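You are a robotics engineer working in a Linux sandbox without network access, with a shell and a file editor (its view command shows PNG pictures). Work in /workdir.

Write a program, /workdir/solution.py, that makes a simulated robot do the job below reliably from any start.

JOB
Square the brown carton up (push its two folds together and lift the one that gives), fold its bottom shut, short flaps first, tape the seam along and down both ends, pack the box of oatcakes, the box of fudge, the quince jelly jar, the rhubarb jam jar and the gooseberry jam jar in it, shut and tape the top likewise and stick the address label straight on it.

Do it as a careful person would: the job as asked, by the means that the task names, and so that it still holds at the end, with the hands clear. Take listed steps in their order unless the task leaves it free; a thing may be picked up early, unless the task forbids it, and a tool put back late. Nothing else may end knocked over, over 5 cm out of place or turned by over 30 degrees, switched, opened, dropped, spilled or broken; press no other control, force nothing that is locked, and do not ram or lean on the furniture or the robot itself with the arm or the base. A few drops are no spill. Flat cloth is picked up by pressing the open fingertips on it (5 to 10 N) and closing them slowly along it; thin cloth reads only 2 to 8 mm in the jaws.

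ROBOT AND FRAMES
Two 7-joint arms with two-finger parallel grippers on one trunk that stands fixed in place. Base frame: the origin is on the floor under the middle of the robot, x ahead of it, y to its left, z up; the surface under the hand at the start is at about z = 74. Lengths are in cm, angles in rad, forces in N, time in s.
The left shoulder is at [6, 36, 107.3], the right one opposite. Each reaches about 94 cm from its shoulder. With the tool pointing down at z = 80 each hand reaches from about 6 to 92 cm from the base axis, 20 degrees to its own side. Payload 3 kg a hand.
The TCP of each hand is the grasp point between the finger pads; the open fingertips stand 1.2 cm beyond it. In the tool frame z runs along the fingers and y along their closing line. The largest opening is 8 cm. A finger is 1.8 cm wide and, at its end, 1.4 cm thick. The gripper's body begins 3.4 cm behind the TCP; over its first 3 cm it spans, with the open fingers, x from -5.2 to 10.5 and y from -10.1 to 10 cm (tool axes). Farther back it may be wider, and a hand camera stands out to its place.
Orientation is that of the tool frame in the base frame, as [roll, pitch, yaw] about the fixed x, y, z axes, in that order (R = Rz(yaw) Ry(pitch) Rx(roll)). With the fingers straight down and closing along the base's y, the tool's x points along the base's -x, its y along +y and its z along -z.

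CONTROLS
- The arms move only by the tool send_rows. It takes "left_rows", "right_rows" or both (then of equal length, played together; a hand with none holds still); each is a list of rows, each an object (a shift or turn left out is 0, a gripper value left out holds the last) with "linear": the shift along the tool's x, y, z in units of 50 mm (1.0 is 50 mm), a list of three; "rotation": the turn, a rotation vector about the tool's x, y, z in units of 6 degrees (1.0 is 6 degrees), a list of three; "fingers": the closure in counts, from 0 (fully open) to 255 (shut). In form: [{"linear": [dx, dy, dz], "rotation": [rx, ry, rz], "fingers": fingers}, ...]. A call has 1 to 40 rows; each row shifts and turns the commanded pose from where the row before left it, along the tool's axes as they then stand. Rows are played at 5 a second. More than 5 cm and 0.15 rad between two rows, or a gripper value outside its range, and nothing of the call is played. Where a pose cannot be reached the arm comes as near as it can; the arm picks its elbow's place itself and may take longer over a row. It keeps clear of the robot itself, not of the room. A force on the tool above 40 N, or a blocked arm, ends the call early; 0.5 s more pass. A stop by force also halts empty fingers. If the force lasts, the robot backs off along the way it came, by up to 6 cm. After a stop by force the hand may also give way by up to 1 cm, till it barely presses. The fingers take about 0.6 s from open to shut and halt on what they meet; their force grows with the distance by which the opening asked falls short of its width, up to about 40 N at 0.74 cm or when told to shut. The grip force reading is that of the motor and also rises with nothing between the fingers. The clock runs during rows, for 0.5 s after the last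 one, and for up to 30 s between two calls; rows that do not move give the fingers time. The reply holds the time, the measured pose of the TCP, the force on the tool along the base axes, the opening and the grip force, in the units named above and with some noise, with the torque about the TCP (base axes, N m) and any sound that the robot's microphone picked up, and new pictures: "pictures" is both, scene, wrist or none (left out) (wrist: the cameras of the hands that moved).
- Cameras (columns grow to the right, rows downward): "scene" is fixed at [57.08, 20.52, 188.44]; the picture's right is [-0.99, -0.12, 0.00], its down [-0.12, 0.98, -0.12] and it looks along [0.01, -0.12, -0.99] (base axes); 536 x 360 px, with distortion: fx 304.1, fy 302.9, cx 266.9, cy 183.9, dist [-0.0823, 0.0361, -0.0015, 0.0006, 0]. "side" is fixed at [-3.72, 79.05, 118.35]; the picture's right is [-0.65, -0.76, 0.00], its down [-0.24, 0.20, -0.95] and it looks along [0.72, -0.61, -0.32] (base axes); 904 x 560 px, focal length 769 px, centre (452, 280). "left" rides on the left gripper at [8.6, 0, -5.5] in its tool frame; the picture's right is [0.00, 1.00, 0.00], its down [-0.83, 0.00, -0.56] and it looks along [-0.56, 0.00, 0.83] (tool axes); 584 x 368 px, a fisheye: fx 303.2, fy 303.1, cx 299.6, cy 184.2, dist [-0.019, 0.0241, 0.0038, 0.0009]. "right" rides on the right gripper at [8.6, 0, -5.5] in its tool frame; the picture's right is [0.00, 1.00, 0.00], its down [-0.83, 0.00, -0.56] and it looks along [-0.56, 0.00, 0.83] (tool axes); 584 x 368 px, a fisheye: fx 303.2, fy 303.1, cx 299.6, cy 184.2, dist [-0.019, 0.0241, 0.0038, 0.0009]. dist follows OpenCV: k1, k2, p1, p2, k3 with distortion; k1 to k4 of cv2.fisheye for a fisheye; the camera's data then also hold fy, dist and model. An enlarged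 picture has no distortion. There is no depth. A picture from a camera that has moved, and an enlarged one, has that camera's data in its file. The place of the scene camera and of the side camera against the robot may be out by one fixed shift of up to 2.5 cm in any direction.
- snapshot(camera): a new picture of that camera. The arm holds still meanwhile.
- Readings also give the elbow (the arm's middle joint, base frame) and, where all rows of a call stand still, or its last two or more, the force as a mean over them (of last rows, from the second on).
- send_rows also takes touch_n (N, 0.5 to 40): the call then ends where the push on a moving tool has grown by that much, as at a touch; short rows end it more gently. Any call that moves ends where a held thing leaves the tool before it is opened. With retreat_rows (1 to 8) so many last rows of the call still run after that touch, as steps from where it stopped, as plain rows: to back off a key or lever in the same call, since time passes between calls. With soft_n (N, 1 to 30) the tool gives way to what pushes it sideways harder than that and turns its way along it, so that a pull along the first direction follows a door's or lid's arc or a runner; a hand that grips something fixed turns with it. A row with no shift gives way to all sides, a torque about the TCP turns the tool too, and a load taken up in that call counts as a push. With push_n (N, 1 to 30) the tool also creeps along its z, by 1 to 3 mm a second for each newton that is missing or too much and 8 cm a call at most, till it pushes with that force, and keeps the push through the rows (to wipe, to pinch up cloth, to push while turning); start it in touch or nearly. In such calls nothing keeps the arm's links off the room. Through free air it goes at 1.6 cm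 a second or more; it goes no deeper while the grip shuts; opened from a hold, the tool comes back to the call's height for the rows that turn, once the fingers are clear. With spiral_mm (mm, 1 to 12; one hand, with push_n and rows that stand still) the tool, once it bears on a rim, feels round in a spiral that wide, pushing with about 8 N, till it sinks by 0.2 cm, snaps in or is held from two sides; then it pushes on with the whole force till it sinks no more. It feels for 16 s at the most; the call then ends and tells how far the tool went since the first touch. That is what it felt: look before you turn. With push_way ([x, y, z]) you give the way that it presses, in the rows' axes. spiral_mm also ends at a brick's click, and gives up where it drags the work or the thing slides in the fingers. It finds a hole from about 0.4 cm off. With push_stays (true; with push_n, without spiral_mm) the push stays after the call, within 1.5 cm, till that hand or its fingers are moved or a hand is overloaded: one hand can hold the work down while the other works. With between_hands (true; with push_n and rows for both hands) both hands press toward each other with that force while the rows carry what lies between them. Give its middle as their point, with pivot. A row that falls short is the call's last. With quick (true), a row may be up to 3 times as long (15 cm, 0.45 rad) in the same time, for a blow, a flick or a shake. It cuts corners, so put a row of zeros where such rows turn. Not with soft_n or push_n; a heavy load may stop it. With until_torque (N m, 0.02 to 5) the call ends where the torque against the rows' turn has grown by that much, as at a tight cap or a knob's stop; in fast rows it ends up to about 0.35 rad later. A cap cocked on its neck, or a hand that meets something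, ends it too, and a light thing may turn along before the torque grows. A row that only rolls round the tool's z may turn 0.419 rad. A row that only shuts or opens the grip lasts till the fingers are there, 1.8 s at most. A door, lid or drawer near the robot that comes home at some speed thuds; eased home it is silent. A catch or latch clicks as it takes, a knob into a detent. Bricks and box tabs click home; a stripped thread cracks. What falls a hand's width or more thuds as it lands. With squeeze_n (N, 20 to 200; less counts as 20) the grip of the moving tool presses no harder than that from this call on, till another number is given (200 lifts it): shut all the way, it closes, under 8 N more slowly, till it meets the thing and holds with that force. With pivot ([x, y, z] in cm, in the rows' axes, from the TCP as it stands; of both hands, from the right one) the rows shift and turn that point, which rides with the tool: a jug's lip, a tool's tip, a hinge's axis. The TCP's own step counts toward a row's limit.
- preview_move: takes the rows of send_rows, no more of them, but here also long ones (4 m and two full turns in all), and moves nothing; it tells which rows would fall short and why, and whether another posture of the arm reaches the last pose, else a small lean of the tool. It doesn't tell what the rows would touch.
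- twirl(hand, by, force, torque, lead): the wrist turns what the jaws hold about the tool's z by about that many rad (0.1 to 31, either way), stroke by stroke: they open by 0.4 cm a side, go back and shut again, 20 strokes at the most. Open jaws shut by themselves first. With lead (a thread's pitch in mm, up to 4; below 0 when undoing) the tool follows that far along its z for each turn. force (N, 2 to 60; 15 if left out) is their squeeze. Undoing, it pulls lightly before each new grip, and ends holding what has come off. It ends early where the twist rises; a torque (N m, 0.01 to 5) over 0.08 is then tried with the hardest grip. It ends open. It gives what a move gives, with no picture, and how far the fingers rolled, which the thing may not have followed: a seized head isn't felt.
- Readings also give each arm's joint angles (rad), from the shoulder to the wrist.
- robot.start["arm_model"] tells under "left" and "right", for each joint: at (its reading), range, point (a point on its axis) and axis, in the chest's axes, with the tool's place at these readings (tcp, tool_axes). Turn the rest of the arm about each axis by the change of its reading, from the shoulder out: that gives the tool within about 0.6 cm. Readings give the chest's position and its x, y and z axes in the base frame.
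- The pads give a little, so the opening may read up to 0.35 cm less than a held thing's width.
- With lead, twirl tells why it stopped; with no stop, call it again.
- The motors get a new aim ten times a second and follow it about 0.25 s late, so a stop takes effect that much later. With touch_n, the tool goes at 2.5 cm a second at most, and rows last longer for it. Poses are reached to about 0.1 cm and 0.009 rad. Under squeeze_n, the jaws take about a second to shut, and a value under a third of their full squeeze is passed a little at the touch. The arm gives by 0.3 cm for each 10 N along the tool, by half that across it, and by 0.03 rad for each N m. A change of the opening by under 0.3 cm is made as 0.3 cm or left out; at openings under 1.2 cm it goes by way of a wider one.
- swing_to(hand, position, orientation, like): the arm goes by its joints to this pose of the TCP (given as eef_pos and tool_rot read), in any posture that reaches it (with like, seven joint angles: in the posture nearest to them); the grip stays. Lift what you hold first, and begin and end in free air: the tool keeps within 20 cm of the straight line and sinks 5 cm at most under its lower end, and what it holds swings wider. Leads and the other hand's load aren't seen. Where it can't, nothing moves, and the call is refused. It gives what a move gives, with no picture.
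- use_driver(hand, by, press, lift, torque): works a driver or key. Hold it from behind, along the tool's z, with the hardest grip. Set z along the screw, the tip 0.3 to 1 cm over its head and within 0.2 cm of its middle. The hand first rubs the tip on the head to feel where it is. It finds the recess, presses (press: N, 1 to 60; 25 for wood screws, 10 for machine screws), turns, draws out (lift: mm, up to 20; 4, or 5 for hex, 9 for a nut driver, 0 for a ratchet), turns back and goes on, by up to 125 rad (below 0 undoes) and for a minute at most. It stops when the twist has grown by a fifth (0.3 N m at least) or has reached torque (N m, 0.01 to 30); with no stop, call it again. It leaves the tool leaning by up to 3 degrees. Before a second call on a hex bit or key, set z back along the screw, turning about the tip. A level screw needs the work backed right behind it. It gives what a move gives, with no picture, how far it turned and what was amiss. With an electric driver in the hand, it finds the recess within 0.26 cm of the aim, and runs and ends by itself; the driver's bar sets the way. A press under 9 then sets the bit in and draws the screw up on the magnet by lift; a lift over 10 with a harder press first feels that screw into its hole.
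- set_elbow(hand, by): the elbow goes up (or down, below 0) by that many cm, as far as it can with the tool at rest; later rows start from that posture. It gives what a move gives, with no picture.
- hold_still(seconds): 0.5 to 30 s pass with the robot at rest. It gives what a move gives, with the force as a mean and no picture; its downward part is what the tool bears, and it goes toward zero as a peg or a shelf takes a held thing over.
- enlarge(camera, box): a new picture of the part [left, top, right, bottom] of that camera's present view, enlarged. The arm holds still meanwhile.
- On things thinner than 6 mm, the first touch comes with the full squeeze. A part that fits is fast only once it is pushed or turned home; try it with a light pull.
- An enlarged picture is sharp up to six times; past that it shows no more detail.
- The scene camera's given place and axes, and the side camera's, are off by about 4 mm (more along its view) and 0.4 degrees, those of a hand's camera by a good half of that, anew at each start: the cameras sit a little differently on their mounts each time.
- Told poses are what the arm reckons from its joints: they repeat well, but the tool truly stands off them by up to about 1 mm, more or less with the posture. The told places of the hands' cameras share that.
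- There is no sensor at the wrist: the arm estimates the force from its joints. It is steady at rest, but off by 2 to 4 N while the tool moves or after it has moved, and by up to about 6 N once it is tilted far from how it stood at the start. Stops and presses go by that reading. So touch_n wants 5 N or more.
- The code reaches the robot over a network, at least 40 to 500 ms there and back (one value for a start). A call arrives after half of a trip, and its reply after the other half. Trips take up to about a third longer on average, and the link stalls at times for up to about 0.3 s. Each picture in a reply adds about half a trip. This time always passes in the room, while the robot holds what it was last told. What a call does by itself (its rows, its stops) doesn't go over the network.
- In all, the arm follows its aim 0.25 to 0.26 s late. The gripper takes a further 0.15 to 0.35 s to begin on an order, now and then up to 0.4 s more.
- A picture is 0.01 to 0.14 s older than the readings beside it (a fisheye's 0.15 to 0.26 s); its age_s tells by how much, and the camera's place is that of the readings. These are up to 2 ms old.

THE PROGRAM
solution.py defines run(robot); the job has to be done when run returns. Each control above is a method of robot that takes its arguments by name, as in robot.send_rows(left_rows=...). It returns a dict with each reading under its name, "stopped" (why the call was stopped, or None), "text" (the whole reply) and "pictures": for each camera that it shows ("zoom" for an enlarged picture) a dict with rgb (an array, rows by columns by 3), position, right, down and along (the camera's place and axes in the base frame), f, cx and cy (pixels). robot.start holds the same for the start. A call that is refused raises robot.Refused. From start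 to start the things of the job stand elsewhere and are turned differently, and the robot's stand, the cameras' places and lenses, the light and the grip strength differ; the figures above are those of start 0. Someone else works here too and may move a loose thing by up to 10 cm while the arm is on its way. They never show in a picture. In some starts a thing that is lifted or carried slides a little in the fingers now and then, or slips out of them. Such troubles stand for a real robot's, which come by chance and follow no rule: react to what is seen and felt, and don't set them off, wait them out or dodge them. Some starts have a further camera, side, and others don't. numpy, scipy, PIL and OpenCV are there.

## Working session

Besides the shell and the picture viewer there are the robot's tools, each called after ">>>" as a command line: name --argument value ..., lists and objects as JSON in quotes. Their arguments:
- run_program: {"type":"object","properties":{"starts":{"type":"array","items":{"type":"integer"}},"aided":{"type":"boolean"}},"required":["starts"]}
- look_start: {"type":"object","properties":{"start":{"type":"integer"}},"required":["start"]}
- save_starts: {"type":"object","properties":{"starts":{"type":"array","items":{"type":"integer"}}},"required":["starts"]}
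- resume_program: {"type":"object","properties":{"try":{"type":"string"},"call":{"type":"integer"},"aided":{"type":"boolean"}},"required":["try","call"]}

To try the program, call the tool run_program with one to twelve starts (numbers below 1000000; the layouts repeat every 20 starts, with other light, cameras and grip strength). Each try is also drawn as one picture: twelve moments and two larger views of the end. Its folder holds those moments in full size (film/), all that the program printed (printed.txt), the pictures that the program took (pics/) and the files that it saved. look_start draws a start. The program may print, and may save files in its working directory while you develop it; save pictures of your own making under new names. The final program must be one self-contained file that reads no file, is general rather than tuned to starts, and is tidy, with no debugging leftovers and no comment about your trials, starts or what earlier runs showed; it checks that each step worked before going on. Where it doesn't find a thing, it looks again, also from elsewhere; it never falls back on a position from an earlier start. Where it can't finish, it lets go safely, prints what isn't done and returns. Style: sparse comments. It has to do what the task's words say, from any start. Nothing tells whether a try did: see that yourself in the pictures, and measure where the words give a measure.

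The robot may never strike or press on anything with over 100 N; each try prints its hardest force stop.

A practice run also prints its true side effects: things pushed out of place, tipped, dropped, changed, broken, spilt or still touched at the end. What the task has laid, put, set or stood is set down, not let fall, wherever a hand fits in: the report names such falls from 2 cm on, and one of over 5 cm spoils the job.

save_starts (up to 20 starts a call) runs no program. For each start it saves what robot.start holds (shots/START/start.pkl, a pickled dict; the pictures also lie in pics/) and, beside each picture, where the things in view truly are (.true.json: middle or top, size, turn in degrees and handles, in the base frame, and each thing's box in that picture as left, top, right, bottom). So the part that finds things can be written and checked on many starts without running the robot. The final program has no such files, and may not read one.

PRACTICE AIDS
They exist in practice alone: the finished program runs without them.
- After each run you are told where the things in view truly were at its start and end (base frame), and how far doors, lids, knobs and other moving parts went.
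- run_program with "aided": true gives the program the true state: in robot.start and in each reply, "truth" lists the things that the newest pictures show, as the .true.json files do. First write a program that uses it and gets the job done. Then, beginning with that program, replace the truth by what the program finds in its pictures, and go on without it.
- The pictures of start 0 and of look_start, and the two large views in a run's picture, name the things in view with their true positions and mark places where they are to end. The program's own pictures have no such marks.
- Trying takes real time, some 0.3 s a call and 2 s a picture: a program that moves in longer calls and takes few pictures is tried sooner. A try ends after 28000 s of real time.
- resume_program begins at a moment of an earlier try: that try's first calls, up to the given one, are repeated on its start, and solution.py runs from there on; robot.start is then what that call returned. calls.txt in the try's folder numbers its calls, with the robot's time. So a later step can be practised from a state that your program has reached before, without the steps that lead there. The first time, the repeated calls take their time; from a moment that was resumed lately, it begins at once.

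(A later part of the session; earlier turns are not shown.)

```bash
cd /workdir && cmp solution.py backup/solution_088.py && echo same && wc -l src/*.py solution.py && diff -r backup/src_088 src | head -400
```

```text
same
   259 src/core.py
  1171 src/job.py
   441 src/sight.py
  1803 solution.py
  3674 total
diff -r backup/src_088/job.py src/job.py
39c39
<         self.edge = self.tray = self.to_any = self.to_tall = self.to_roll = None
---
>         self.edge = self.tray = self.to_any = self.to_tall = self.to_roll = self.to_tray = None
158c158,160
<         tall |= footprint(join(posed(FEEDER, *self.label), *[posed(i.shape(2.4), *i.pose) for i in self.items]))
---
>         goods = join(*[posed(i.shape(2.4), *i.pose) for i in self.items])
>         tall |= footprint(join(posed(FEEDER, *self.label), goods))
>         self.to_tray = distances(footprint(goods.reshape(1, -1, 3)))
880c882
<             found = not item.length and item.find_lying(views, allowed)
---
>             found = item.find_lying(views, allowed)
882c884
<                 item.pose, item.toppled = found.values, True
---
>                 item.pose, item.toppled = found.values[:3], True
901c903
<             tip = max(74.4 + item.height + height, (79.5 + 0.035 * abs(pitch)) * self.inside(item))
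---
>             tip = max(TRAY + item.height + height, (79.5 + 0.035 * abs(pitch)) * self.inside(item))
923a926,927
>             if item.length and self.see_toppled(item):
>                 raise Trouble(f"the {item.name} has toppled")
925a930,986
>     def see_toppled(self, box):
>         """Whether the box lies on its face. If so, its heading is made such that its foot is on the right."""
>         heading, views = 110 + wrap(box.pose[2] - 110, 180), []
>         for side in (-90, 90):
>             self.arms.swing("left", (vec(*box.pose[:2], 101) + way(heading + side) * 10, leaning(way(heading))))
>             self.arms.grip("left", OPEN, squeeze_n=200)
>             views += self.look("left")
>         upright, lying = (box.find(views, within(box.pose, 6), lying) for lying in (False, True))
>         box.toppled = bool(lying) and not (upright and upright.merit > lying.merit)
>         if box.toppled:
>             box.pose = lying.values[:3]
>             box.pose[2] = max(box.pose[2], box.pose[2] + 180, key=lambda heading: box.foot_shows(views, heading))
>             for item in self.items:
>                 found = not (item.packed or item.toppled) and item.find(views, within(item.pose, 8))
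>                 item.pose = found.values[:3] if found else item.pose
>         return box.toppled
> 
>     def tip_back(self, box):
>         """Move a lying box to where the tray is empty, and tip it onto its foot by pressing on that edge."""
>         arms, half = self.arms, box.height / 2
>         if not self.see_toppled(box) or self.inside(box):
>             return
>         room = distances(footprint(join(*[posed(i.shape(2.4), *i.pose) for i in self.items if i is not box and not i.packed])))
>         offset = max(np.linspace(-0.3, 0.3, 7) * box.length,
>                      key=lambda x: min(lookup(room, posed(rectangle(x - 1, x + 1, -5.2, 5.2), *box.pose)).min(), 1.5) - 0.1 * abs(x))
>         turn = wrap(box.pose[2] - 110, 180) + 110 - box.pose[2]
>         swept, fingers = rectangle(-box.length / 2, box.length / 2, -half - BOX_DEPTH, half), rectangle(-3.5, 3.5, -half - 7, half + 2.2)
>         spots, plans = MAP[self.to_tray == 0][::3], []
>         for heading in np.arange(0, 201, 10) - turn:
>             under, beside = (spots[:, None] + posed(points, 0, 0, heading) for points in (swept, np.r_[swept, fingers]))
>             merit = np.minimum(lookup(room, beside).min(1), 1.5) - lookup(self.to_tray, under).max(1)
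>             plans.append((merit.max(), *spots[merit.argmax(), :2], heading))
>         target = vec(*max(plans)[1:])
> 
>         def hand(pose, height, opening=None):
>             return placed(posed(X * offset, *pose, TRAY + BOX_DEPTH - 1.5 + height), leaning(way(pose[2] + turn)), TIP, opening)
>         arms.swing("left", hand(box.pose, 22))
>         arms.go("left", hand(box.pose, 5, box.height + 1.2))
>         if arms.go("left", hand(box.pose, 0), step=1.0, touch_n=8) or abs(arms.grip("left", SHUT, squeeze_n=20) - box.height) > 0.6:
>             arms.grip("left", box.height + 1.2)
>             raise Trouble(f"the {box.name} was missed")
>         self.put_back["left"] = lambda: self.set_down(hand(box.pose, 0), box.height + 1.2)
>         arms.go("left", hand(box.pose, 8), *[hand(box.pose + (target - box.pose) * t, 8) for t in np.linspace(0, 1, 7)[1:]], step=3)
>         arms.go("left", hand(target, 1.5))
>         arms.go("left", hand(target, -0.3), step=0.5, touch_n=6)
>         self.release("left", box.height + 1.2)
>         box.pose = target
>         arms.go("left", hand(target, 8))
> 
>         def press(y, z):
>             axes = leaning(way(110 + wrap(target[2] - 20, 180)))
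>             return placed(posed(-Y * (half + FINGER + y), *target, TRAY + z), axes, TIP, 4.2)
>         arms.go("left", press(-0.7, 9), press(-0.7, 5))
>         arms.go("left", *[press(3.75 * sin(a) - 0.7 * cos(a), 3.75 * cos(a) + 0.7 * sin(a)) for a in range(0, 61, 6)], press(5, 3), step=0.4)
>         arms.go("left", press(5, 20))
>         box.pose, box.toppled = target + way(target[2] - 90) * (half + BOX_DEPTH / 2), False
> 
957c1018
<     def set_down(self, pose):
---
>     def set_down(self, pose, opening=6.2):
961c1022
<         self.release("left", 6.2)
---
>         self.release("left", opening)
1009c1070
<         for item, slot in sorted(zip(self.items, slots), key=lambda pair: pair[0].toppled):
---
>         for item, slot in sorted(zip(self.items, slots), key=lambda pair: (not pair[0].length, pair[0].toppled)):
1011c1072
<                 self.stand_up(item)
---
>                 (self.tip_back if item.length else self.stand_up)(item)
diff -r backup/src_088/sight.py src/sight.py
364c364
<     def shape(self, extent):
---
>     def shape(self, extent, lying=False):
367c367,368
<             return block((-self.length / 2, -2, self.height - np.clip(extent, 1.5, self.height)), (self.length / 2, 2, self.height))
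---
>             width, top = (self.height, BOX_DEPTH) if lying else (BOX_DEPTH, self.height)
>             return block((-self.length / 2, -width / 2, top - np.clip(extent, 1.5, top)), (self.length / 2, width / 2, top))
379c380
<     def find(self, views, allowed, floor=74.4):
---
>     def find(self, views, allowed, lying=False):
384c385
<             return Fit(views, self.colour, lambda x, y, heading, extent: posed(self.shape(extent), x, y, heading, floor),
---
>             return Fit(views, self.colour, lambda x, y, heading, extent: posed(self.shape(extent, lying), x, y, heading, TRAY),
386c387
<         return seek(overlay(views, self.colour, floor + self.height - 0.5), 5 if self.length else 3.5, allowed, fit,
---
>         return seek(overlay(views, self.colour, TRAY + self.height - 0.5), 5 if self.length else 3.5, allowed, fit,
390c391,394
<         """A jar on its side, heading from its foot to its lid."""
---
>         """A box on its face, or a jar on its side, heading from its foot to its lid."""
>         if self.length:
>             return self.find(views, allowed, lying=True)
> 
397a402,408
> 
>     def foot_shows(self, views, heading):
>         """How plain a lying box is on its right side; its top bears a label."""
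>         side = posed(np.linspace((-1.5, -self.height / 2, 2), (1.5, -self.height / 2, 2), 5), *self.pose[:2], heading, TRAY)
>         view = max(views, key=lambda v: v.eye @ way(heading - 90))
>         at = view.project(side).astype(np.float32)
>         return cv2.remap(blur(self.tint(view), 1), at[None, :, 0], at[None, :, 1], cv2.INTER_NEAREST).sum()
```

```bash
cd /workdir && ls dev && cat dev/whole.py
```

```text
__pycache__
brief.sh
build.py
drops.py
ends.py
f.sh
folds.py
gunvis.py
harness.py
hold.py
job_ctx3.py
job_ctx5.py
kin.py
lib.py
lib_t.py
log.sh
mont.py
offline.py
plan.py
plans.py
reach.py
shots.py
smoke.py
stand.py
tape.sh
tapemap.py
truths.py
vis.py
whole.py
def trial(robot): whole(robot)
```

```bash
cd /workdir && cat src/core.py
```

```text
"""Erect, tape, pack, close and label a carton with two arms. Lengths in cm, angles in degrees."""
import math
from collections import Counter
from contextlib import suppress
from itertools import cycle, product

import cv2
import numpy as np
from scipy.spatial.transform import Rotation

X, Y, Z = np.eye(3)
SIDE = {"left": 1, "right": -1}
TABLE = 74.0
OPEN, SHUT = 8.0, 0.0
WRIST, REACH = 21.0, 78.8  # from the wrist to the TCP, and at most to the shoulder
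DESCENT = 2.2  # per row at most, which keeps an unforeseen contact mild


class Trouble(Exception):
    """A step did not work."""


class Astray(Trouble):
    """A hand did not get where it was sent."""


def vec(*values):
    return np.array(values, float)


def unit(v):
    return np.asarray(v, float) / np.linalg.norm(v)


def sin(angle):
    return math.sin(math.radians(angle))


def cos(angle):
    return math.cos(math.radians(angle))


def way(heading):
    return vec(cos(heading), sin(heading), 0)


def heading_of(axes):
    return math.degrees(math.atan2(axes[1, 0], axes[0, 0]))


def wrap(angle, period=360):
    return (angle + period / 2) % period - period / 2


def turned(vector):
    return Rotation.from_rotvec(vector).as_matrix()


def rotvec(matrix):
    return Rotation.from_matrix(matrix).as_rotvec()


def rot(axis, angle):
    return turned(unit(axis) * math.radians(angle))


def frame(z, x):
    z = unit(z)
    x = unit(x - z * (x @ z))
    return np.column_stack([x, np.cross(z, x), z])


def leaning(out, tilt=0.0):
    """Tool axes: fingers down, camera towards `out`, the wrist leaning that way by `tilt`."""
    return frame(-Z * cos(tilt) - out * sin(tilt), out * cos(tilt) - Z * sin(tilt))


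def placed(point, axes, spot, opening=None):
    """The pose that puts `spot` (tool frame) at `point`."""
    return point - axes @ spot, axes, opening


class Chain:
    """Kinematics of one arm, used to choose postures that are far from the joint limits."""

    def __init__(self, model, chest):
        self.rest = vec(*model["at"])
        self.low, self.high = np.array(model["range"]).T
        self.points = np.array(model["point"]) + chest
        self.axes = np.array([unit(a) for a in model["axis"]])
        self.tcp = vec(*model["tcp"]) + chest
        u, _, v = np.linalg.svd(np.array(model["tool_axes"]).T)
        self.tool = u @ v
        self.skew = [np.cross(np.eye(3), a) for a in self.axes]

    def forward(self, q):
        turn, shift = np.eye(3), np.zeros(3)
        points, axes = np.empty((7, 3)), np.empty((7, 3))
        for i, (angle, k) in enumerate(zip(q - self.rest, self.skew)):
            points[i], axes[i] = turn @ self.points[i] + shift, turn @ self.axes[i]
            turn = turn @ (np.eye(3) + math.sin(angle) * k + (1 - math.cos(angle)) * k @ k)
            shift = points[i] - turn @ self.points[i]
        return turn @ self.tcp + shift, turn @ self.tool, points, axes

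    def solve(self, position, axes, q):
        middle, half = (self.low + self.high) / 2, (self.high - self.low) / 2
        for i in range(60):
            p, r, points, joints = self.forward(q)
            miss = np.r_[(position - p) / 30, rotvec(axes @ r.T)]
            jacobian = np.r_[np.cross(joints, p - points).T / 30, joints.T]
            inverse = jacobian.T @ np.linalg.inv(jacobian @ jacobian.T + 1e-3 * np.eye(6))
            change = inverse @ miss
            if i < 48:
                strain = ((q - middle) / half) ** 5
                strain[2] += 0.15 * q[2]
                change -= 0.5 * (np.eye(7) - inverse @ jacobian) @ strain
            q = np.clip(q + change * min(1, 0.4 / (np.abs(change).max() + 1e-9)), self.low, self.high)
        return 100 * np.abs(miss).max() + (((q - middle) / half) ** 6).sum() / 6 + 0.075 * q[2] ** 2, q

    def wrist(self, position, axes):
        """From the shoulder to the wrist."""
        return position - WRIST * axes[:, 2] - self.points[1]

    def posture(self, position, axes):
        """How strained the arm is in a pose, and its elbow-up joint angles there."""
        wrist = self.wrist(position, axes)
        azimuth = math.atan2(wrist[1], wrist[0]) * np.sign(self.axes[0][2])
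        seeds = [vec(azimuth, 0.2, 0, 2.2, j5, 1.0, j7) for j5, j7 in ((0, 0.5), (0, -2), (1.5, -1), (-1.5, -1))]
        return min((self.solve(position, axes, q) for q in seeds), key=lambda found: found[0])


class Arms:
    """The robot's controls in terms of poses: (position, tool axes, opening or None)."""

    def __init__(self, robot):
        self.robot = robot
        self.state = robot.start
        self.heard = Counter()
        self.chains = {h: Chain(robot.start["arm_model"][h], vec(*robot.start["chest position"])) for h in SIDE}
        self.aim = {h: self.pose(h) for h in SIDE}

    def pose(self, hand):
        axes = Rotation.from_euler("xyz", self.state[hand + "_tool_rot"]).as_matrix()
        return vec(*self.state[hand + "_eef_pos"]), axes

    def force(self, hand):
        return vec(*self.state[hand + "_ft_force"])

    def width(self, hand):
        return self.state[hand + "_width"]

    def note(self, reply):
        self.state = reply
        for line in reply["text"].splitlines():
            if line.startswith("heard:"):
                self.heard.update(line[6:].replace(",", " ").split())
        return reply

    def astray(self, hand):
        (position, axes), (aimed, aimed_axes) = self.pose(hand), self.aim[hand]
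        return np.linalg.norm(position - aimed) > 2.2 or np.linalg.norm(rotvec(axes.T @ aimed_axes)) > 0.15

    def within_reach(self, hand, pose):
        """The pose, with the wrist leant towards the shoulder if the arm is too short for it."""
        position, axes, *rest = pose
        for _ in range(3):
            arm = self.chains[hand].wrist(position, axes)
            axes = turned(unit(np.cross(arm, Z)) * np.clip((np.linalg.norm(arm) - REACH) / WRIST, 0, 0.25)) @ axes
        return position, axes, *rest

    def rows(self, paths, step, turn):
        rows, trail = {h: [] for h in paths}, {h: [self.aim[h]] for h in paths}
        for poses in zip(*([self.within_reach(h, pose) for pose in paths[h]] for h in paths)):
            count = 1
            for hand, (position, axes, _) in zip(paths, poses):
                p, r = trail[hand][-1]
                need = max(np.linalg.norm(position - p) / step, (p - position)[2] / DESCENT, np.linalg.norm(rotvec(r.T @ axes)) / turn)
                count = max(count, math.ceil(need - 1e-6))
            for hand, (position, axes, opening) in zip(paths, poses):
                p, r = trail[hand][-1]
                shift, twist = (position - p) / count, rotvec(r.T @ axes) / count
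                for _ in range(count):
                    row = {"linear": list(r.T @ shift / 5), "rotation": list(twist / math.radians(6))}
                    if opening is not None:
                        row["fingers"] = int(round(255 * (1 - min(max(opening, 0), OPEN) / OPEN)))
                    p, r = p + shift, r @ turned(twist)
                    rows[hand].append(row)
                    trail[hand].append((p, r))
        return rows, trail

    def move(self, paths, step=3.5, turn=0.14, **options):
        """Go straight through the poses given for each hand. True if a touch ended the move."""
        rows, trail = self.rows(paths, step, turn)
        total = len(next(iter(rows.values())))
        for first in range(0, total, 40):
            reply = self.note(self.robot.send_rows(**{h + "_rows": rows[h][first:first + 40] for h in rows}, **options))
            if reply["stopped"]:
                for hand in paths:
                    self.aim[hand] = self.pose(hand)
                if "touch_n" in options and not any(w in reply["stopped"] for w in ("passed its limit", "left the tool")):
                    return True
                raise Trouble(reply["stopped"])
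            for hand in paths:
                self.aim[hand] = trail[hand][min(first + 40, total)]
            if any(self.astray(hand) for hand in paths):
                self.aim.update({hand: self.pose(hand) for hand in paths})
                raise Astray("a hand did not get where it was sent")
        return False

    def go(self, hand, *poses, **options):
        return self.move({hand: poses}, **options)

    def shifted(self, hand, shift, opening=None):
        return self.aim[hand][0] + shift, self.aim[hand][1], opening

    def grip(self, hand, opening, **options):
        self.go(hand, *[self.shifted(hand, 0, opening)] * 2, **options)
        return self.width(hand)

    def try_swing(self, hand, position, axes):
        try:
            reply = self.note(self.robot.swing_to(hand=hand, position=list(position), like=list(self.chains[hand].posture(position, axes)[1]),
                                                  orientation=list(Rotation.from_matrix(axes).as_euler("xyz"))))
        except self.robot.Refused:
            return False
        self.aim[hand] = self.pose(hand)
        if reply["stopped"]:
            raise Trouble(reply["stopped"])
        return True

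    def swing(self, hand, pose):
        """A move through free air that also resets the arm's posture; by rows where the arm finds no such way."""
        position, axes = self.within_reach(hand, pose)[:2]
        for share in (0.25, 0.35, 0.5, 0.7, 1):
            if self.try_swing(hand, position, axes):
                return
            p, r = self.aim[hand]
            try:
                self.go(hand, (p + (position - p) * share, r @ turned(rotvec(r.T @ axes) * share), None))
            except Astray:
                if share == 1:
                    raise
                self.unwind(hand)

    def unwind(self, hand):
        """Free an arm that is wound up against its joint limits."""
        with suppress(self.robot.Refused):
            self.note(self.robot.set_elbow(hand=hand, by=30))
        self.try_swing(hand, self.aim[hand][0] + Z * 3, self.aim[hand][1])

    def rise(self, *hands):
        for _ in range(3):
            low = [h for h in hands if self.aim[h][0][2] < 105]
            try:
                return low and self.move({h: [self.shifted(h, Z * (106 - self.aim[h][0][2]))] for h in low})
            except Astray:
                for hand in low:
                    if self.aim[hand][0][2] < 105:
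                        self.unwind(hand)
```

```bash
cd /workdir && cat src/sight.py
```

```text
# The table as a map with cells of half a centimetre.
CELL = 0.5
MAP = np.stack(np.meshgrid(np.arange(15, 110, CELL), np.arange(-85, 85, CELL), [0.0], indexing="ij"), -1)[:, :, 0]


def ramp(value, start, end):
    return np.clip((value - start) / (end - start), 0, 1)


def blur(image, sigma):
    return cv2.GaussianBlur(image.astype(np.float32), (0, 0), sigma)


class View:
    """A hand camera's picture without distortion, its colours taken relative to the table's."""
    LENS = np.array([[290.0, 0, 400], [0, 290.0, 230], [0, 0, 1]])

    def __init__(self, picture, cast=(0.0, 0.0), fingers=False):
        self.eye = vec(*picture["position"])
        self.axes = np.array([picture[k] for k in ("right", "down", "along")], float)
        lens = np.array([[picture["f"], 0, picture["cx"]], [0, picture.get("fy", picture["f"]), picture["cy"]], [0, 0, 1]])
        model = cv2.fisheye if picture.get("model") == "fisheye" else cv2
        maps = model.initUndistortRectifyMap(lens, vec(*picture.get("dist", [0] * 4)), np.eye(3), self.LENS,
                                             (800, 430 if fingers else 315), cv2.CV_32FC1)
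        rgb = picture["rgb"].astype(np.float32)
        self.known = cv2.remap(np.ones(rgb.shape[:2], np.float32), *maps, cv2.INTER_LINEAR) > 0.99
        r, g, b = np.log(cv2.remap(blur(rgb, 0.7), *maps, cv2.INTER_LINEAR, borderMode=cv2.BORDER_REPLICATE) + 6).transpose(2, 0, 1)
        self.warm, self.green, self.light = r - b - cast[0], g - (r + b) / 2 - cast[1], (r + g + b) / 3

    def project(self, points):
        seen = (points - self.eye) @ (self.LENS @ self.axes).T
        return np.clip(seen[..., :2] / np.maximum(seen[..., 2:], 1e-3), -3000, 3000)

    def ground(self, layer, height):
        """The layer as it would lie on the map at that height; NaN where it is not seen."""
        at = self.project(MAP + Z * height).astype(np.float32)
        layer = np.where(self.known, blur(layer, 1), np.nan).astype(np.float32)
        return cv2.remap(layer, at[..., 0], at[..., 1], cv2.INTER_NEAREST, borderValue=np.nan)

    def outline(self, solids, last=1):
        """Mask of the convex solids and the part of the picture that it covers. With last=0 the last solid hides the others."""
        at = self.project(solids)
        size = self.known.shape[::-1]
        low = np.clip(at.min((0, 1)) - 8, 0, np.subtract(size, 1)).astype(int)
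        high = np.clip(at.max((0, 1)) + 9, low + 1, size).astype(int)
        mask = np.zeros((high - low)[::-1], np.uint8)
        for number, corners in enumerate(((at - low) * 16).astype(np.int32), 1):
            cv2.fillConvexPoly(mask, cv2.convexHull(corners), last if number == len(solids) else 1, cv2.LINE_8, 4)
        return mask, (slice(low[1], high[1]), slice(low[0], high[0]))

    def hide(self, solids):
        solids = solids[((solids - self.eye) @ self.axes[2]).min(1) > 3]
        if len(solids):
            mask, part = self.outline(solids)
            self.known[part] &= mask == 0

    def stripe(self, point, across):
        """How much redder the colour is about the point than beside the width of the tape."""
        offsets = vec(-1.5, -1, -0.5, 0.5, 1, 1.5, -5, -4.4, -3.8, 3.8, 4.4, 5)
        at = self.project(point + across * offsets[:, None]).astype(np.float32)
        red = np.where(self.known, blur(self.warm / 2 - self.green, 1), np.nan)
        red = cv2.remap(red, at[None, :, 0], at[None, :, 1], cv2.INTER_NEAREST, borderValue=np.nan)[0]
        return np.nan_to_num(np.median(red[:6]) - np.median(red[6:]))

    # How much each pixel looks like a material, from 0 to 1.

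    def hue(self, angle, spread, least, full):
        warm = self.warm - 0.15
        off = np.abs(wrap(np.degrees(np.arctan2(self.green, warm)) - angle))
        return ramp(off, spread * 1.3, spread * 0.7) * ramp(np.hypot(warm, self.green), least, full)

    def table(self):
        return ramp(np.hypot(self.warm, self.green * 2), 0.12, 0.06)

    def card(self):
        return ramp(self.warm, 0.12, 0.5) * ramp(np.abs(self.green - 0.07 * self.warm), 0.13, 0.06)

    def red(self):
        return self.hue(-24, 12, 0.2, 0.7)

    def vivid(self):
        return np.maximum(self.red(), ramp(self.warm, 0.72, 0.98))

    def deep_red(self):
        return self.red() * ramp(self.warm - 0.62 * cv2.dilate(self.warm * self.red(), np.ones((15, 15))), 0, 0.3)

    def gold(self):
        return self.hue(19, 7.5, 0.1, 0.3)

    def leaf(self):
        return ramp(self.green - 0.4 * np.abs(self.warm), 0.06, 0.2)

    def purple(self):
        return self.hue(-123, 30, 0.1, 0.25)

    def blue(self):
        return self.hue(182, 20, 0.3, 0.55)

    def ware(self):
        off_brown = ramp(np.hypot(self.warm - 0.7, 3.5 * (self.green - 0.06)), 0.2, 0.35)
        return cv2.morphologyEx((off_brown * (1 - self.table())).astype(np.float32), cv2.MORPH_OPEN, np.ones((3, 3)))

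    def paper(self):
        light = cv2.morphologyEx(self.light, cv2.MORPH_CLOSE, np.ones((7, 7)))
        brightest = cv2.dilate(blur(light, 2), np.ones((41, 41)))
        return ramp(light - brightest, -0.55, -0.15) * ramp(np.hypot(self.warm - 0.15, self.green), 0.4, 0.25)


def overlay(views, colour, height):
    """The mean of what the views show at each cell of the map."""
    layers = np.array([v.ground(colour(v), height) for v in views])
    return np.nansum(layers, 0) / np.maximum(np.isfinite(layers).sum(0), 1)


def table_cast(picture):
    """The table is the bluest large surface in front of the robot."""
    view = View(picture)
    area = (MAP[..., 0] > 45) & (MAP[..., 0] < 72) & (np.abs(MAP[..., 1]) < 55)
    colours = np.array([view.ground(layer, TABLE)[area] for layer in (view.warm, view.green)]).T
    colours = colours[np.isfinite(colours[:, 0])]
    low, high = np.percentile(colours[:, 0], [8, 28])
    return np.median(colours[(colours[:, 0] >= low) & (colours[:, 0] <= high)], 0)


def table_edge(views):
    share = overlay(views, View.table, TABLE)[:, np.abs(MAP[0, :, 1]) < 50].mean(1)
    rise = [share[i:i + 6].mean() - share[max(i - 6, 0):i].mean() - 0.5 * share[:i].mean() for i in range(1, 100)]
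    return MAP[1 + int(np.argmax(rise)), 0, 0]


# Shapes are arrays of convex solids, each given by its corners.

def block(low, high):
    return np.array([[(x, y, z) for x in (low[0], high[0]) for y in (low[1], high[1]) for z in (low[2], high[2])]], float)


def drum(radius, bottom, top, x=0.0, y=0.0):
    return np.array([[vec(x, y, z) + way(a) * radius for a in range(0, 360, 20) for z in (bottom, top)]])


def join(*shapes):
    most = max(s.shape[1] for s in shapes)
    return np.concatenate([s[:, np.arange(most) % s.shape[1]] for s in shapes])


def posed(shape, x, y, heading, z=0.0):
    c, s = cos(heading), sin(heading)
    return shape @ np.array([[c, s, 0], [-s, c, 0], [0, 0, 1]]) + (x, y, z)


def carton_shape(corner, upper, lower):
    """The standing carton about its middle; upper and lower are the angles of the flaps: far, left, near, right."""
    slant = way(corner) * 7
    corners = [X * 10 - slant, X * 10 + slant, slant - X * 10, -slant - X * 10]
    plates = []
    for i in range(4):
        a, b = corners[i], corners[(i + 1) % 4]
        run = (b - a) / (20 if i % 2 else 14)
        out = vec(run[1], -run[0], 0)
        plates.append((a - Z * 4.8, b - a, Z * 9.6, out * 0.35))
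        for up, angle in ((Z, upper[i]), (-Z, lower[i])):
            plates.append((a + run * 0.25 + up * (4.8 if i % 2 else 4.45), b - a - run * 0.5,
                           (up * cos(angle) - out * sin(angle)) * 7, (out * cos(angle) + up * sin(angle)) * 0.35))
    return np.c_[np.ones(8), block((0, 0, 0), (1, 1, 1))[0]] @ np.array(plates)


STRAIGHT, CLOSED = (0,) * 4, (90,) * 4


def lying_shape(corner):
    """The open carton on its long wall, its openings along x."""
    return carton_shape(corner, STRAIGHT, STRAIGHT) @ np.array([-Y, Z, -X]) + Z * (TABLE + 0.35 + 7 * sin(corner))


class Fit:
    """The values for which a shape's outline best matches a colour in the views."""

    def __init__(self, views, colour, shape, guesses, spreads, scales=(0, 5, 2), stiff=0.0):
        self.views, self.shape = views, shape
        self.colours = [colour(v).astype(np.float32) for v in views]
        self.values, spreads = None, vec(*spreads)
        self.random = np.random.default_rng(0)
        for scale in scales:
            if scale:
                layers = [self.contrast(v, c, scale) for v, c in zip(views, self.colours)]
            else:
                layers = [(c - 0.2 - 0.8 * v.table() * (1 - c)) * v.known for v, c in zip(views, self.colours)]
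            if self.values is None:
                self.values = first = vec(*max(guesses, key=lambda guess: self.score(layers, guess)))

            def merit(values):
                return self.score(layers, values) - (scale or 10) * np.sum(stiff * np.abs(values - first))
            self.climb(merit, np.diag(spreads * (scale or 10) / 10)[spreads > 0])
        self.merit = self.score(layers, self.values)
        self.measure()

    @staticmethod
    def contrast(view, colour, scale):
        weight = view.known.astype(np.float32)
        return (colour - blur(colour * weight, scale) / np.maximum(blur(weight, scale), 1e-3)) * weight

    @staticmethod
    def outline(view, solids):
        return view.outline(solids)

    def score(self, layers, values):
        solids = self.shape(*values)
        outlines = [view.outline(solids) for view in self.views]
        return sum(float((layer[part] * mask).sum()) for layer, (mask, part) in zip(layers, outlines))

    def climb(self, merit, basis):
        """An evolution strategy: the cloud of trial values moves to its best members and takes their shape."""
        size, best = len(basis), (merit(self.values), self.values)
        middle, spread = np.zeros(size), np.eye(size)
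        for _ in range(4 + size):
            trials = self.random.multivariate_normal(middle, spread, 8 + 4 * size)
            merits = np.array([merit(self.values + t @ basis) for t in trials])
            elite = trials[np.argsort(-merits)[:2 + size]]
            best = max(best, (merits.max(), self.values + elite[0] @ basis), key=lambda pair: pair[0])
            spread = 0.4 * spread + 0.6 * (elite - middle).T @ (elite - middle) / len(elite)
            middle = elite.mean(0)
        last = self.values + middle @ basis
        self.values = last if merit(last) >= best[0] else best[1]

    def measure(self):
        """Shares of the colour within and around the outline, and of bare table within it."""
        sums = np.zeros(5)
        for view, colour in zip(self.views, self.colours):
            mask, part = self.outline(view, self.shape(*self.values))
            inner = cv2.erode(mask, np.ones((3, 3))) * view.known[part]
            rim = (cv2.dilate(mask, np.ones((15, 15))) - cv2.dilate(mask, np.ones((5, 5)))) * view.known[part]
            sums += [inner.sum(), rim.sum(), (colour[part] * inner).sum(), (colour[part] * rim).sum(), (view.table()[part] * inner).sum()]
        self.pixels = sums[0]
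        self.inside, self.around, self.bare = sums[2:] / np.maximum(sums[[0, 1, 0]], 1)


def within(point, reach):
    return np.linalg.norm(MAP[..., :2] - point[:2], axis=-1) < reach


def seek(layer, size, allowed, fit, good):
    """Try the fit where patches of that size stand out on the map; None if it is nowhere good."""
    patch, surround = (cv2.blur(layer.astype(np.float32), (int(s / CELL) | 1,) * 2) for s in (size, 2.2 * size))
    merit = np.where(allowed, blur(patch - 0.7 * surround, 1), 0)
    for _ in range(3):
        if merit.max() < 0.1:
            break
        spot = MAP[np.unravel_index(np.argmax(merit), merit.shape)]
        found = fit(*spot[:2])
        if good(found):
            return found
        merit[within(spot, size)] = 0
    return None


def find_flat(views, allowed):
    flat = lying_shape(2)

    def fit(x, y):
        guesses = [(x, y + dy, a) for dy in (-6, -3, 0, 3, 6) for a in range(-40, 41, 10)]
        return Fit(views, View.card, lambda *pose: posed(flat, *pose), guesses, (1.5, 1.5, 5))
    layer = overlay(views, lambda v: v.card() * ramp(v.warm, 0.76, 0.68), TABLE + 0.8)
    return seek(layer, 22, allowed, fit, lambda f: f.inside > 0.9 and f.around < 0.35)


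# The tape gun about the middle of its roll: the red parts, and handle, roll, loose tape and steel plate.
HANDLE = block((-19, -3.75, 1.15), (-5.8, -1.65, 4.65))
GUN = join(drum(3.7, 5.1, 5.4), HANDLE)
WHOLE_GUN = join(HANDLE, drum(5.3, 0.5, 5.4), np.array([[(x, y, z) for x, y in ((4.7, 2.6), (9.9, -7.2)) for z in (0.5, 5.3)]]),
                 np.array([[(-7.7, 1.25, 0), (-7.7, -4.3, 0), (10.2, -7, 0), (10.8, -6.1, 0), (2.8, 1.25, 0)]]))


def find_gun(views, allowed):
    def fit(x, y):
        guesses = [(x, y, a) for a in range(-180, 180, 6)]
        return Fit(views, View.red, lambda *pose: posed(GUN, *pose, TABLE), guesses, (0.8, 0.8, 3))
    return seek(overlay(views, View.red, TABLE + 5.3), 6.5, allowed, fit, lambda f: f.inside > 0.8 and f.around < 0.15)


class GunFit(Fit):
    """The handle has to be red, and the steel plate hides the roll from its side."""

    def __init__(self, views, *rest):
        self.reds = [(view.red() - 0.5) * view.known for view in views]
        super().__init__(views, View.vivid, *rest)

    def score(self, layers, values):
        solids = self.shape(*values)
        outlines = [self.outline(view, solids[chosen]) for chosen in ([0, 1, 2, 3], [0, 3]) for view in self.views]
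        return sum(float((layer[part] * mask).sum()) for layer, (mask, part) in zip(layers + self.reds, outlines))

    @staticmethod
    def outline(view, solids):
        a, b, c = solids[-1, :3]
        return view.outline(solids[:-1]) if np.linalg.det([b - a, c - a, view.eye - a]) > 0 else view.outline(solids, 0)


def fallen_gun(x, y, heading, slope, roll, lift):
    """Origin and axes of the gun with the middle of its roll over x, y."""
    axes = Rotation.from_euler("xyz", (roll, slope, heading), degrees=True).as_matrix()
    return vec(x - 2.9 * axes[0, 2], y - 2.9 * axes[1, 2], TABLE + abs(lift) - (WHOLE_GUN @ axes[2]).min()), axes


def find_fallen_gun(views, allowed):
    def shape(*values):
        origin, axes = fallen_gun(*values)
        return origin + WHOLE_GUN @ axes.T

    def fit(x, y):
        fits = []
        for rolls, slopes in (((0,), (0,)), ((180,), (0,)), ((50, 90, 130), (-25, 0, 25)), ((-50, -90, -130), (-25, 0, 25))):
            shifts = range(-6, 7, 3) if len(rolls) == 1 else (-3, 0, 3)
            guesses = product(x + vec(*shifts), y + vec(*shifts), range(0, 360, 15), slopes, rolls, [0])
            fits.append(GunFit(views, shape, guesses, (1.2, 1.2, 7, 9, 15, 0.5), (0, 10, 5, 2)))
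        return max(fits, key=lambda found: found.merit)
    layer = overlay(views, View.vivid, TABLE + 5) * (distances(overlay(views, View.red, TABLE + 5) > 0.4) < 4)
    return seek(layer, 9, allowed, fit, lambda f: f.inside > 0.66 and f.around < 0.25)


def handle_in_grip(view):
    """The front end of the gun's handle in the tool frame, and its pivot about the pads, from how wide it looks."""
    eye, down, along = vec(8.6, 0, -5.5), vec(-0.83, 0, -0.56), vec(-0.56, 0, 0.83)
    focal, (column, middle) = view.LENS[0, 0], view.LENS[:2, 2].astype(int)

    def ray(row):
        return along + down * (row - middle) / focal
    redness, brownness = view.warm / 2 - view.green, view.warm / 2 + view.green
    red = cv2.morphologyEx(((redness > 0.35) & (brownness < 0.25)).astype(np.uint8), cv2.MORPH_CLOSE, np.ones((1, 9)))
    parts = cv2.connectedComponents(cv2.morphologyEx(red, cv2.MORPH_OPEN, np.ones((15, 15))))[1]
    handle = parts == 1 + np.bincount(parts[150:290, column - 15:column + 30].ravel(), minlength=2)[1:].argmax()
    points = np.array([eye + ray(row) * 2.1 * focal / handle[row].sum() for row in range(40, 160, 4) if handle[row].sum() > 30])
    if len(points) < 15 or not handle[230:290].any():
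        raise Trouble("the tape gun is not in the fingers as it should be")
    pivot = -np.median(np.degrees(np.arctan2(points[:, 2], points[:, 0])))
    normal = vec(sin(pivot), 0, cos(pivot))
    centre = int(np.nonzero(handle[230:290])[1].mean())
    last = ray(290 + np.argmax(np.r_[brownness[290:, centre - 10:centre + 10].mean(1), 1] > 0.25))
    return eye - last * (eye @ normal + 0.4) / (last @ normal), pivot


LABEL, LABEL_HEIGHT = block((-5.7, -3.8, 0), (5.7, 3.8, 0)), 81.5


def find_label(views, allowed, height=LABEL_HEIGHT):
    def fit(x, y):
        guesses = [(x + dx, y, a) for dx in (-2, -1, 0, 1, 2) for a in range(-45, 46, 9)]
        return Fit(views, View.paper, lambda *pose: posed(LABEL, *pose, height), guesses, (0.8, 0.8, 4), (10, 5, 2))
    light = overlay(views, lambda v: v.light, height)
    standing_out = ramp(light - cv2.morphologyEx(light, cv2.MORPH_OPEN, np.ones((21, 21))), 0.2, 0.9)
    layer = standing_out * overlay(views, View.paper, height)
    return seek(layer, 8, allowed, fit, lambda f: f.inside > 0.75 and f.around < 0.35)


LYING_JAR = join(drum(2.35, -3.1, 1.2), drum(2.05, 2.0, 3.1)) @ np.array([-Z, Y, X])


class Item:
    """A box, known by the colour around its top, or a jar, known by its lid."""

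    def __init__(self, name, tint, height, length=None):
        self.name, self.tint, self.height, self.length = name, tint, height, length
        self.pose, self.packed, self.toppled = None, False, False

    def shape(self, extent, lying=False):
        """The extent is how far the colour shows down a box's sides, or out to a lid's rim."""
        if self.length:
            width, top = (self.height, BOX_DEPTH) if lying else (BOX_DEPTH, self.height)
            return block((-self.length / 2, -width / 2, top - np.clip(extent, 1.5, top)), (self.length / 2, width / 2, top))
        return drum(extent, self.height - 0.8, self.height)

    def colour(self, view):
        colour = cv2.morphologyEx(self.tint(view).astype(np.float32), cv2.MORPH_OPEN, np.ones((3, 3)))
        if self.length:
            size = int(min(1500 / (view.eye[2] - 80), 120)) | 1
            joined = cv2.morphologyEx(((colour > 0.5) & view.known).astype(np.uint8), cv2.MORPH_CLOSE, np.ones((size, size)))
            for contour in cv2.findContours(joined, cv2.RETR_EXTERNAL, cv2.CHAIN_APPROX_SIMPLE)[0]:
                cv2.fillConvexPoly(colour, cv2.convexHull(contour), 1.0)
        return colour

    def find(self, views, allowed, lying=False):
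        def fit(x, y):
            turns = range(0, 180, 12) if self.length else [0]
            guesses = [(x + dx, y + dy, a, extent) for dx in (-1, 0, 1) for dy in (-1, 0, 1) for a in turns
                       for extent in ((2, 4, 5.5) if self.length else (1.9,))]
            return Fit(views, self.colour, lambda x, y, heading, extent: posed(self.shape(extent, lying), x, y, heading, TRAY),
                       guesses, (0.6, 0.6, 5, 1) if self.length else (0.6, 0.6, 0, 0.1), (8, 4, 2))
        return seek(overlay(views, self.colour, TRAY + self.height - 0.5), 5 if self.length else 3.5, allowed, fit,
                    lambda f: f.around < 0.3 and (f.inside > 0.6 if self.length else f.inside > 0.75 and 1.4 < f.values[3] < 2.4))

    def find_lying(self, views, allowed):
        """A box on its face, or a jar on its side, heading from its foot to its lid."""
        if self.length:
            return self.find(views, allowed, lying=True)

        def fit(x, y):
            fits = []
            for side in (0, 90, 180, 270):
                guesses = [(x - d * cos(a), y - d * sin(a), a) for a in range(side, side + 90, 15) for d in (-1, 1, 2.5)]
                fits.append(Fit(views, View.ware, lambda *pose: posed(LYING_JAR, *pose, 76.7), guesses, (0.7, 0.7, 10), (8, 4, 2)))
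            return max(fits, key=lambda found: found.merit)
        return seek(overlay(views, self.colour, 77.5), 2.5, allowed, fit, lambda f: f.inside > 0.75 and f.around < 0.35)

    def foot_shows(self, views, heading):
        """How plain a lying box is on its right side; its top bears a label."""
        side = posed(np.linspace((-1.5, -self.height / 2, 2), (1.5, -self.height / 2, 2), 5), *self.pose[:2], heading, TRAY)
        view = max(views, key=lambda v: v.eye @ way(heading - 90))
        at = view.project(side).astype(np.float32)
        return cv2.remap(blur(self.tint(view), 1), at[None, :, 0], at[None, :, 1], cv2.INTER_NEAREST).sum()


def the_items():
    return [Item("box of oatcakes", View.blue, 6.0, 10.0), Item("box of fudge", View.purple, 5.5, 7.5),
            Item("quince jelly jar", View.gold, 6.2), Item("rhubarb jam jar", View.deep_red, 6.2),
            Item("gooseberry jam jar", View.leaf, 6.2)]


def footprint(solids, margin=0.0):
    cells = np.zeros(MAP.shape[:2], np.uint8)
    for corners in ((solids[..., :2] - MAP[0, 0, :2]) / CELL * 16).astype(np.int32):
        cv2.fillConvexPoly(cells, cv2.convexHull(corners[:, ::-1].copy()), 1, cv2.LINE_8, 4)
    return distances(cells) <= margin


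def distances(cells):
    return cv2.distanceTransform((cells == 0).astype(np.uint8), cv2.DIST_L2, cv2.DIST_MASK_PRECISE) * CELL


def lookup(layer, points):
    at = np.clip(np.round((points[..., :2] - MAP[0, 0, :2]) / CELL).astype(int), 0, np.subtract(MAP.shape[:2], 1))
    return layer[at[..., 0], at[..., 1]]


def occupied(views, edge, carton):
    """Cells where no view shows the table or the flat carton, and those of them that show neither wood nor tape gun."""
    def shows(colour):
        return np.nan_to_num([v.ground(colour(v), TABLE) for v in views]).max(0) > 0.5

    def solid(cells):
        return cv2.morphologyEx(cells.astype(np.uint8), cv2.MORPH_OPEN, np.ones((3, 3))) > 0
    taken = solid(~shows(View.table) & (MAP[..., 0] > edge + 1) & ~footprint(carton, 1.0))
    return taken, solid(taken & ~shows(lambda v: ramp(v.warm, 0.3, 0.4)))
```

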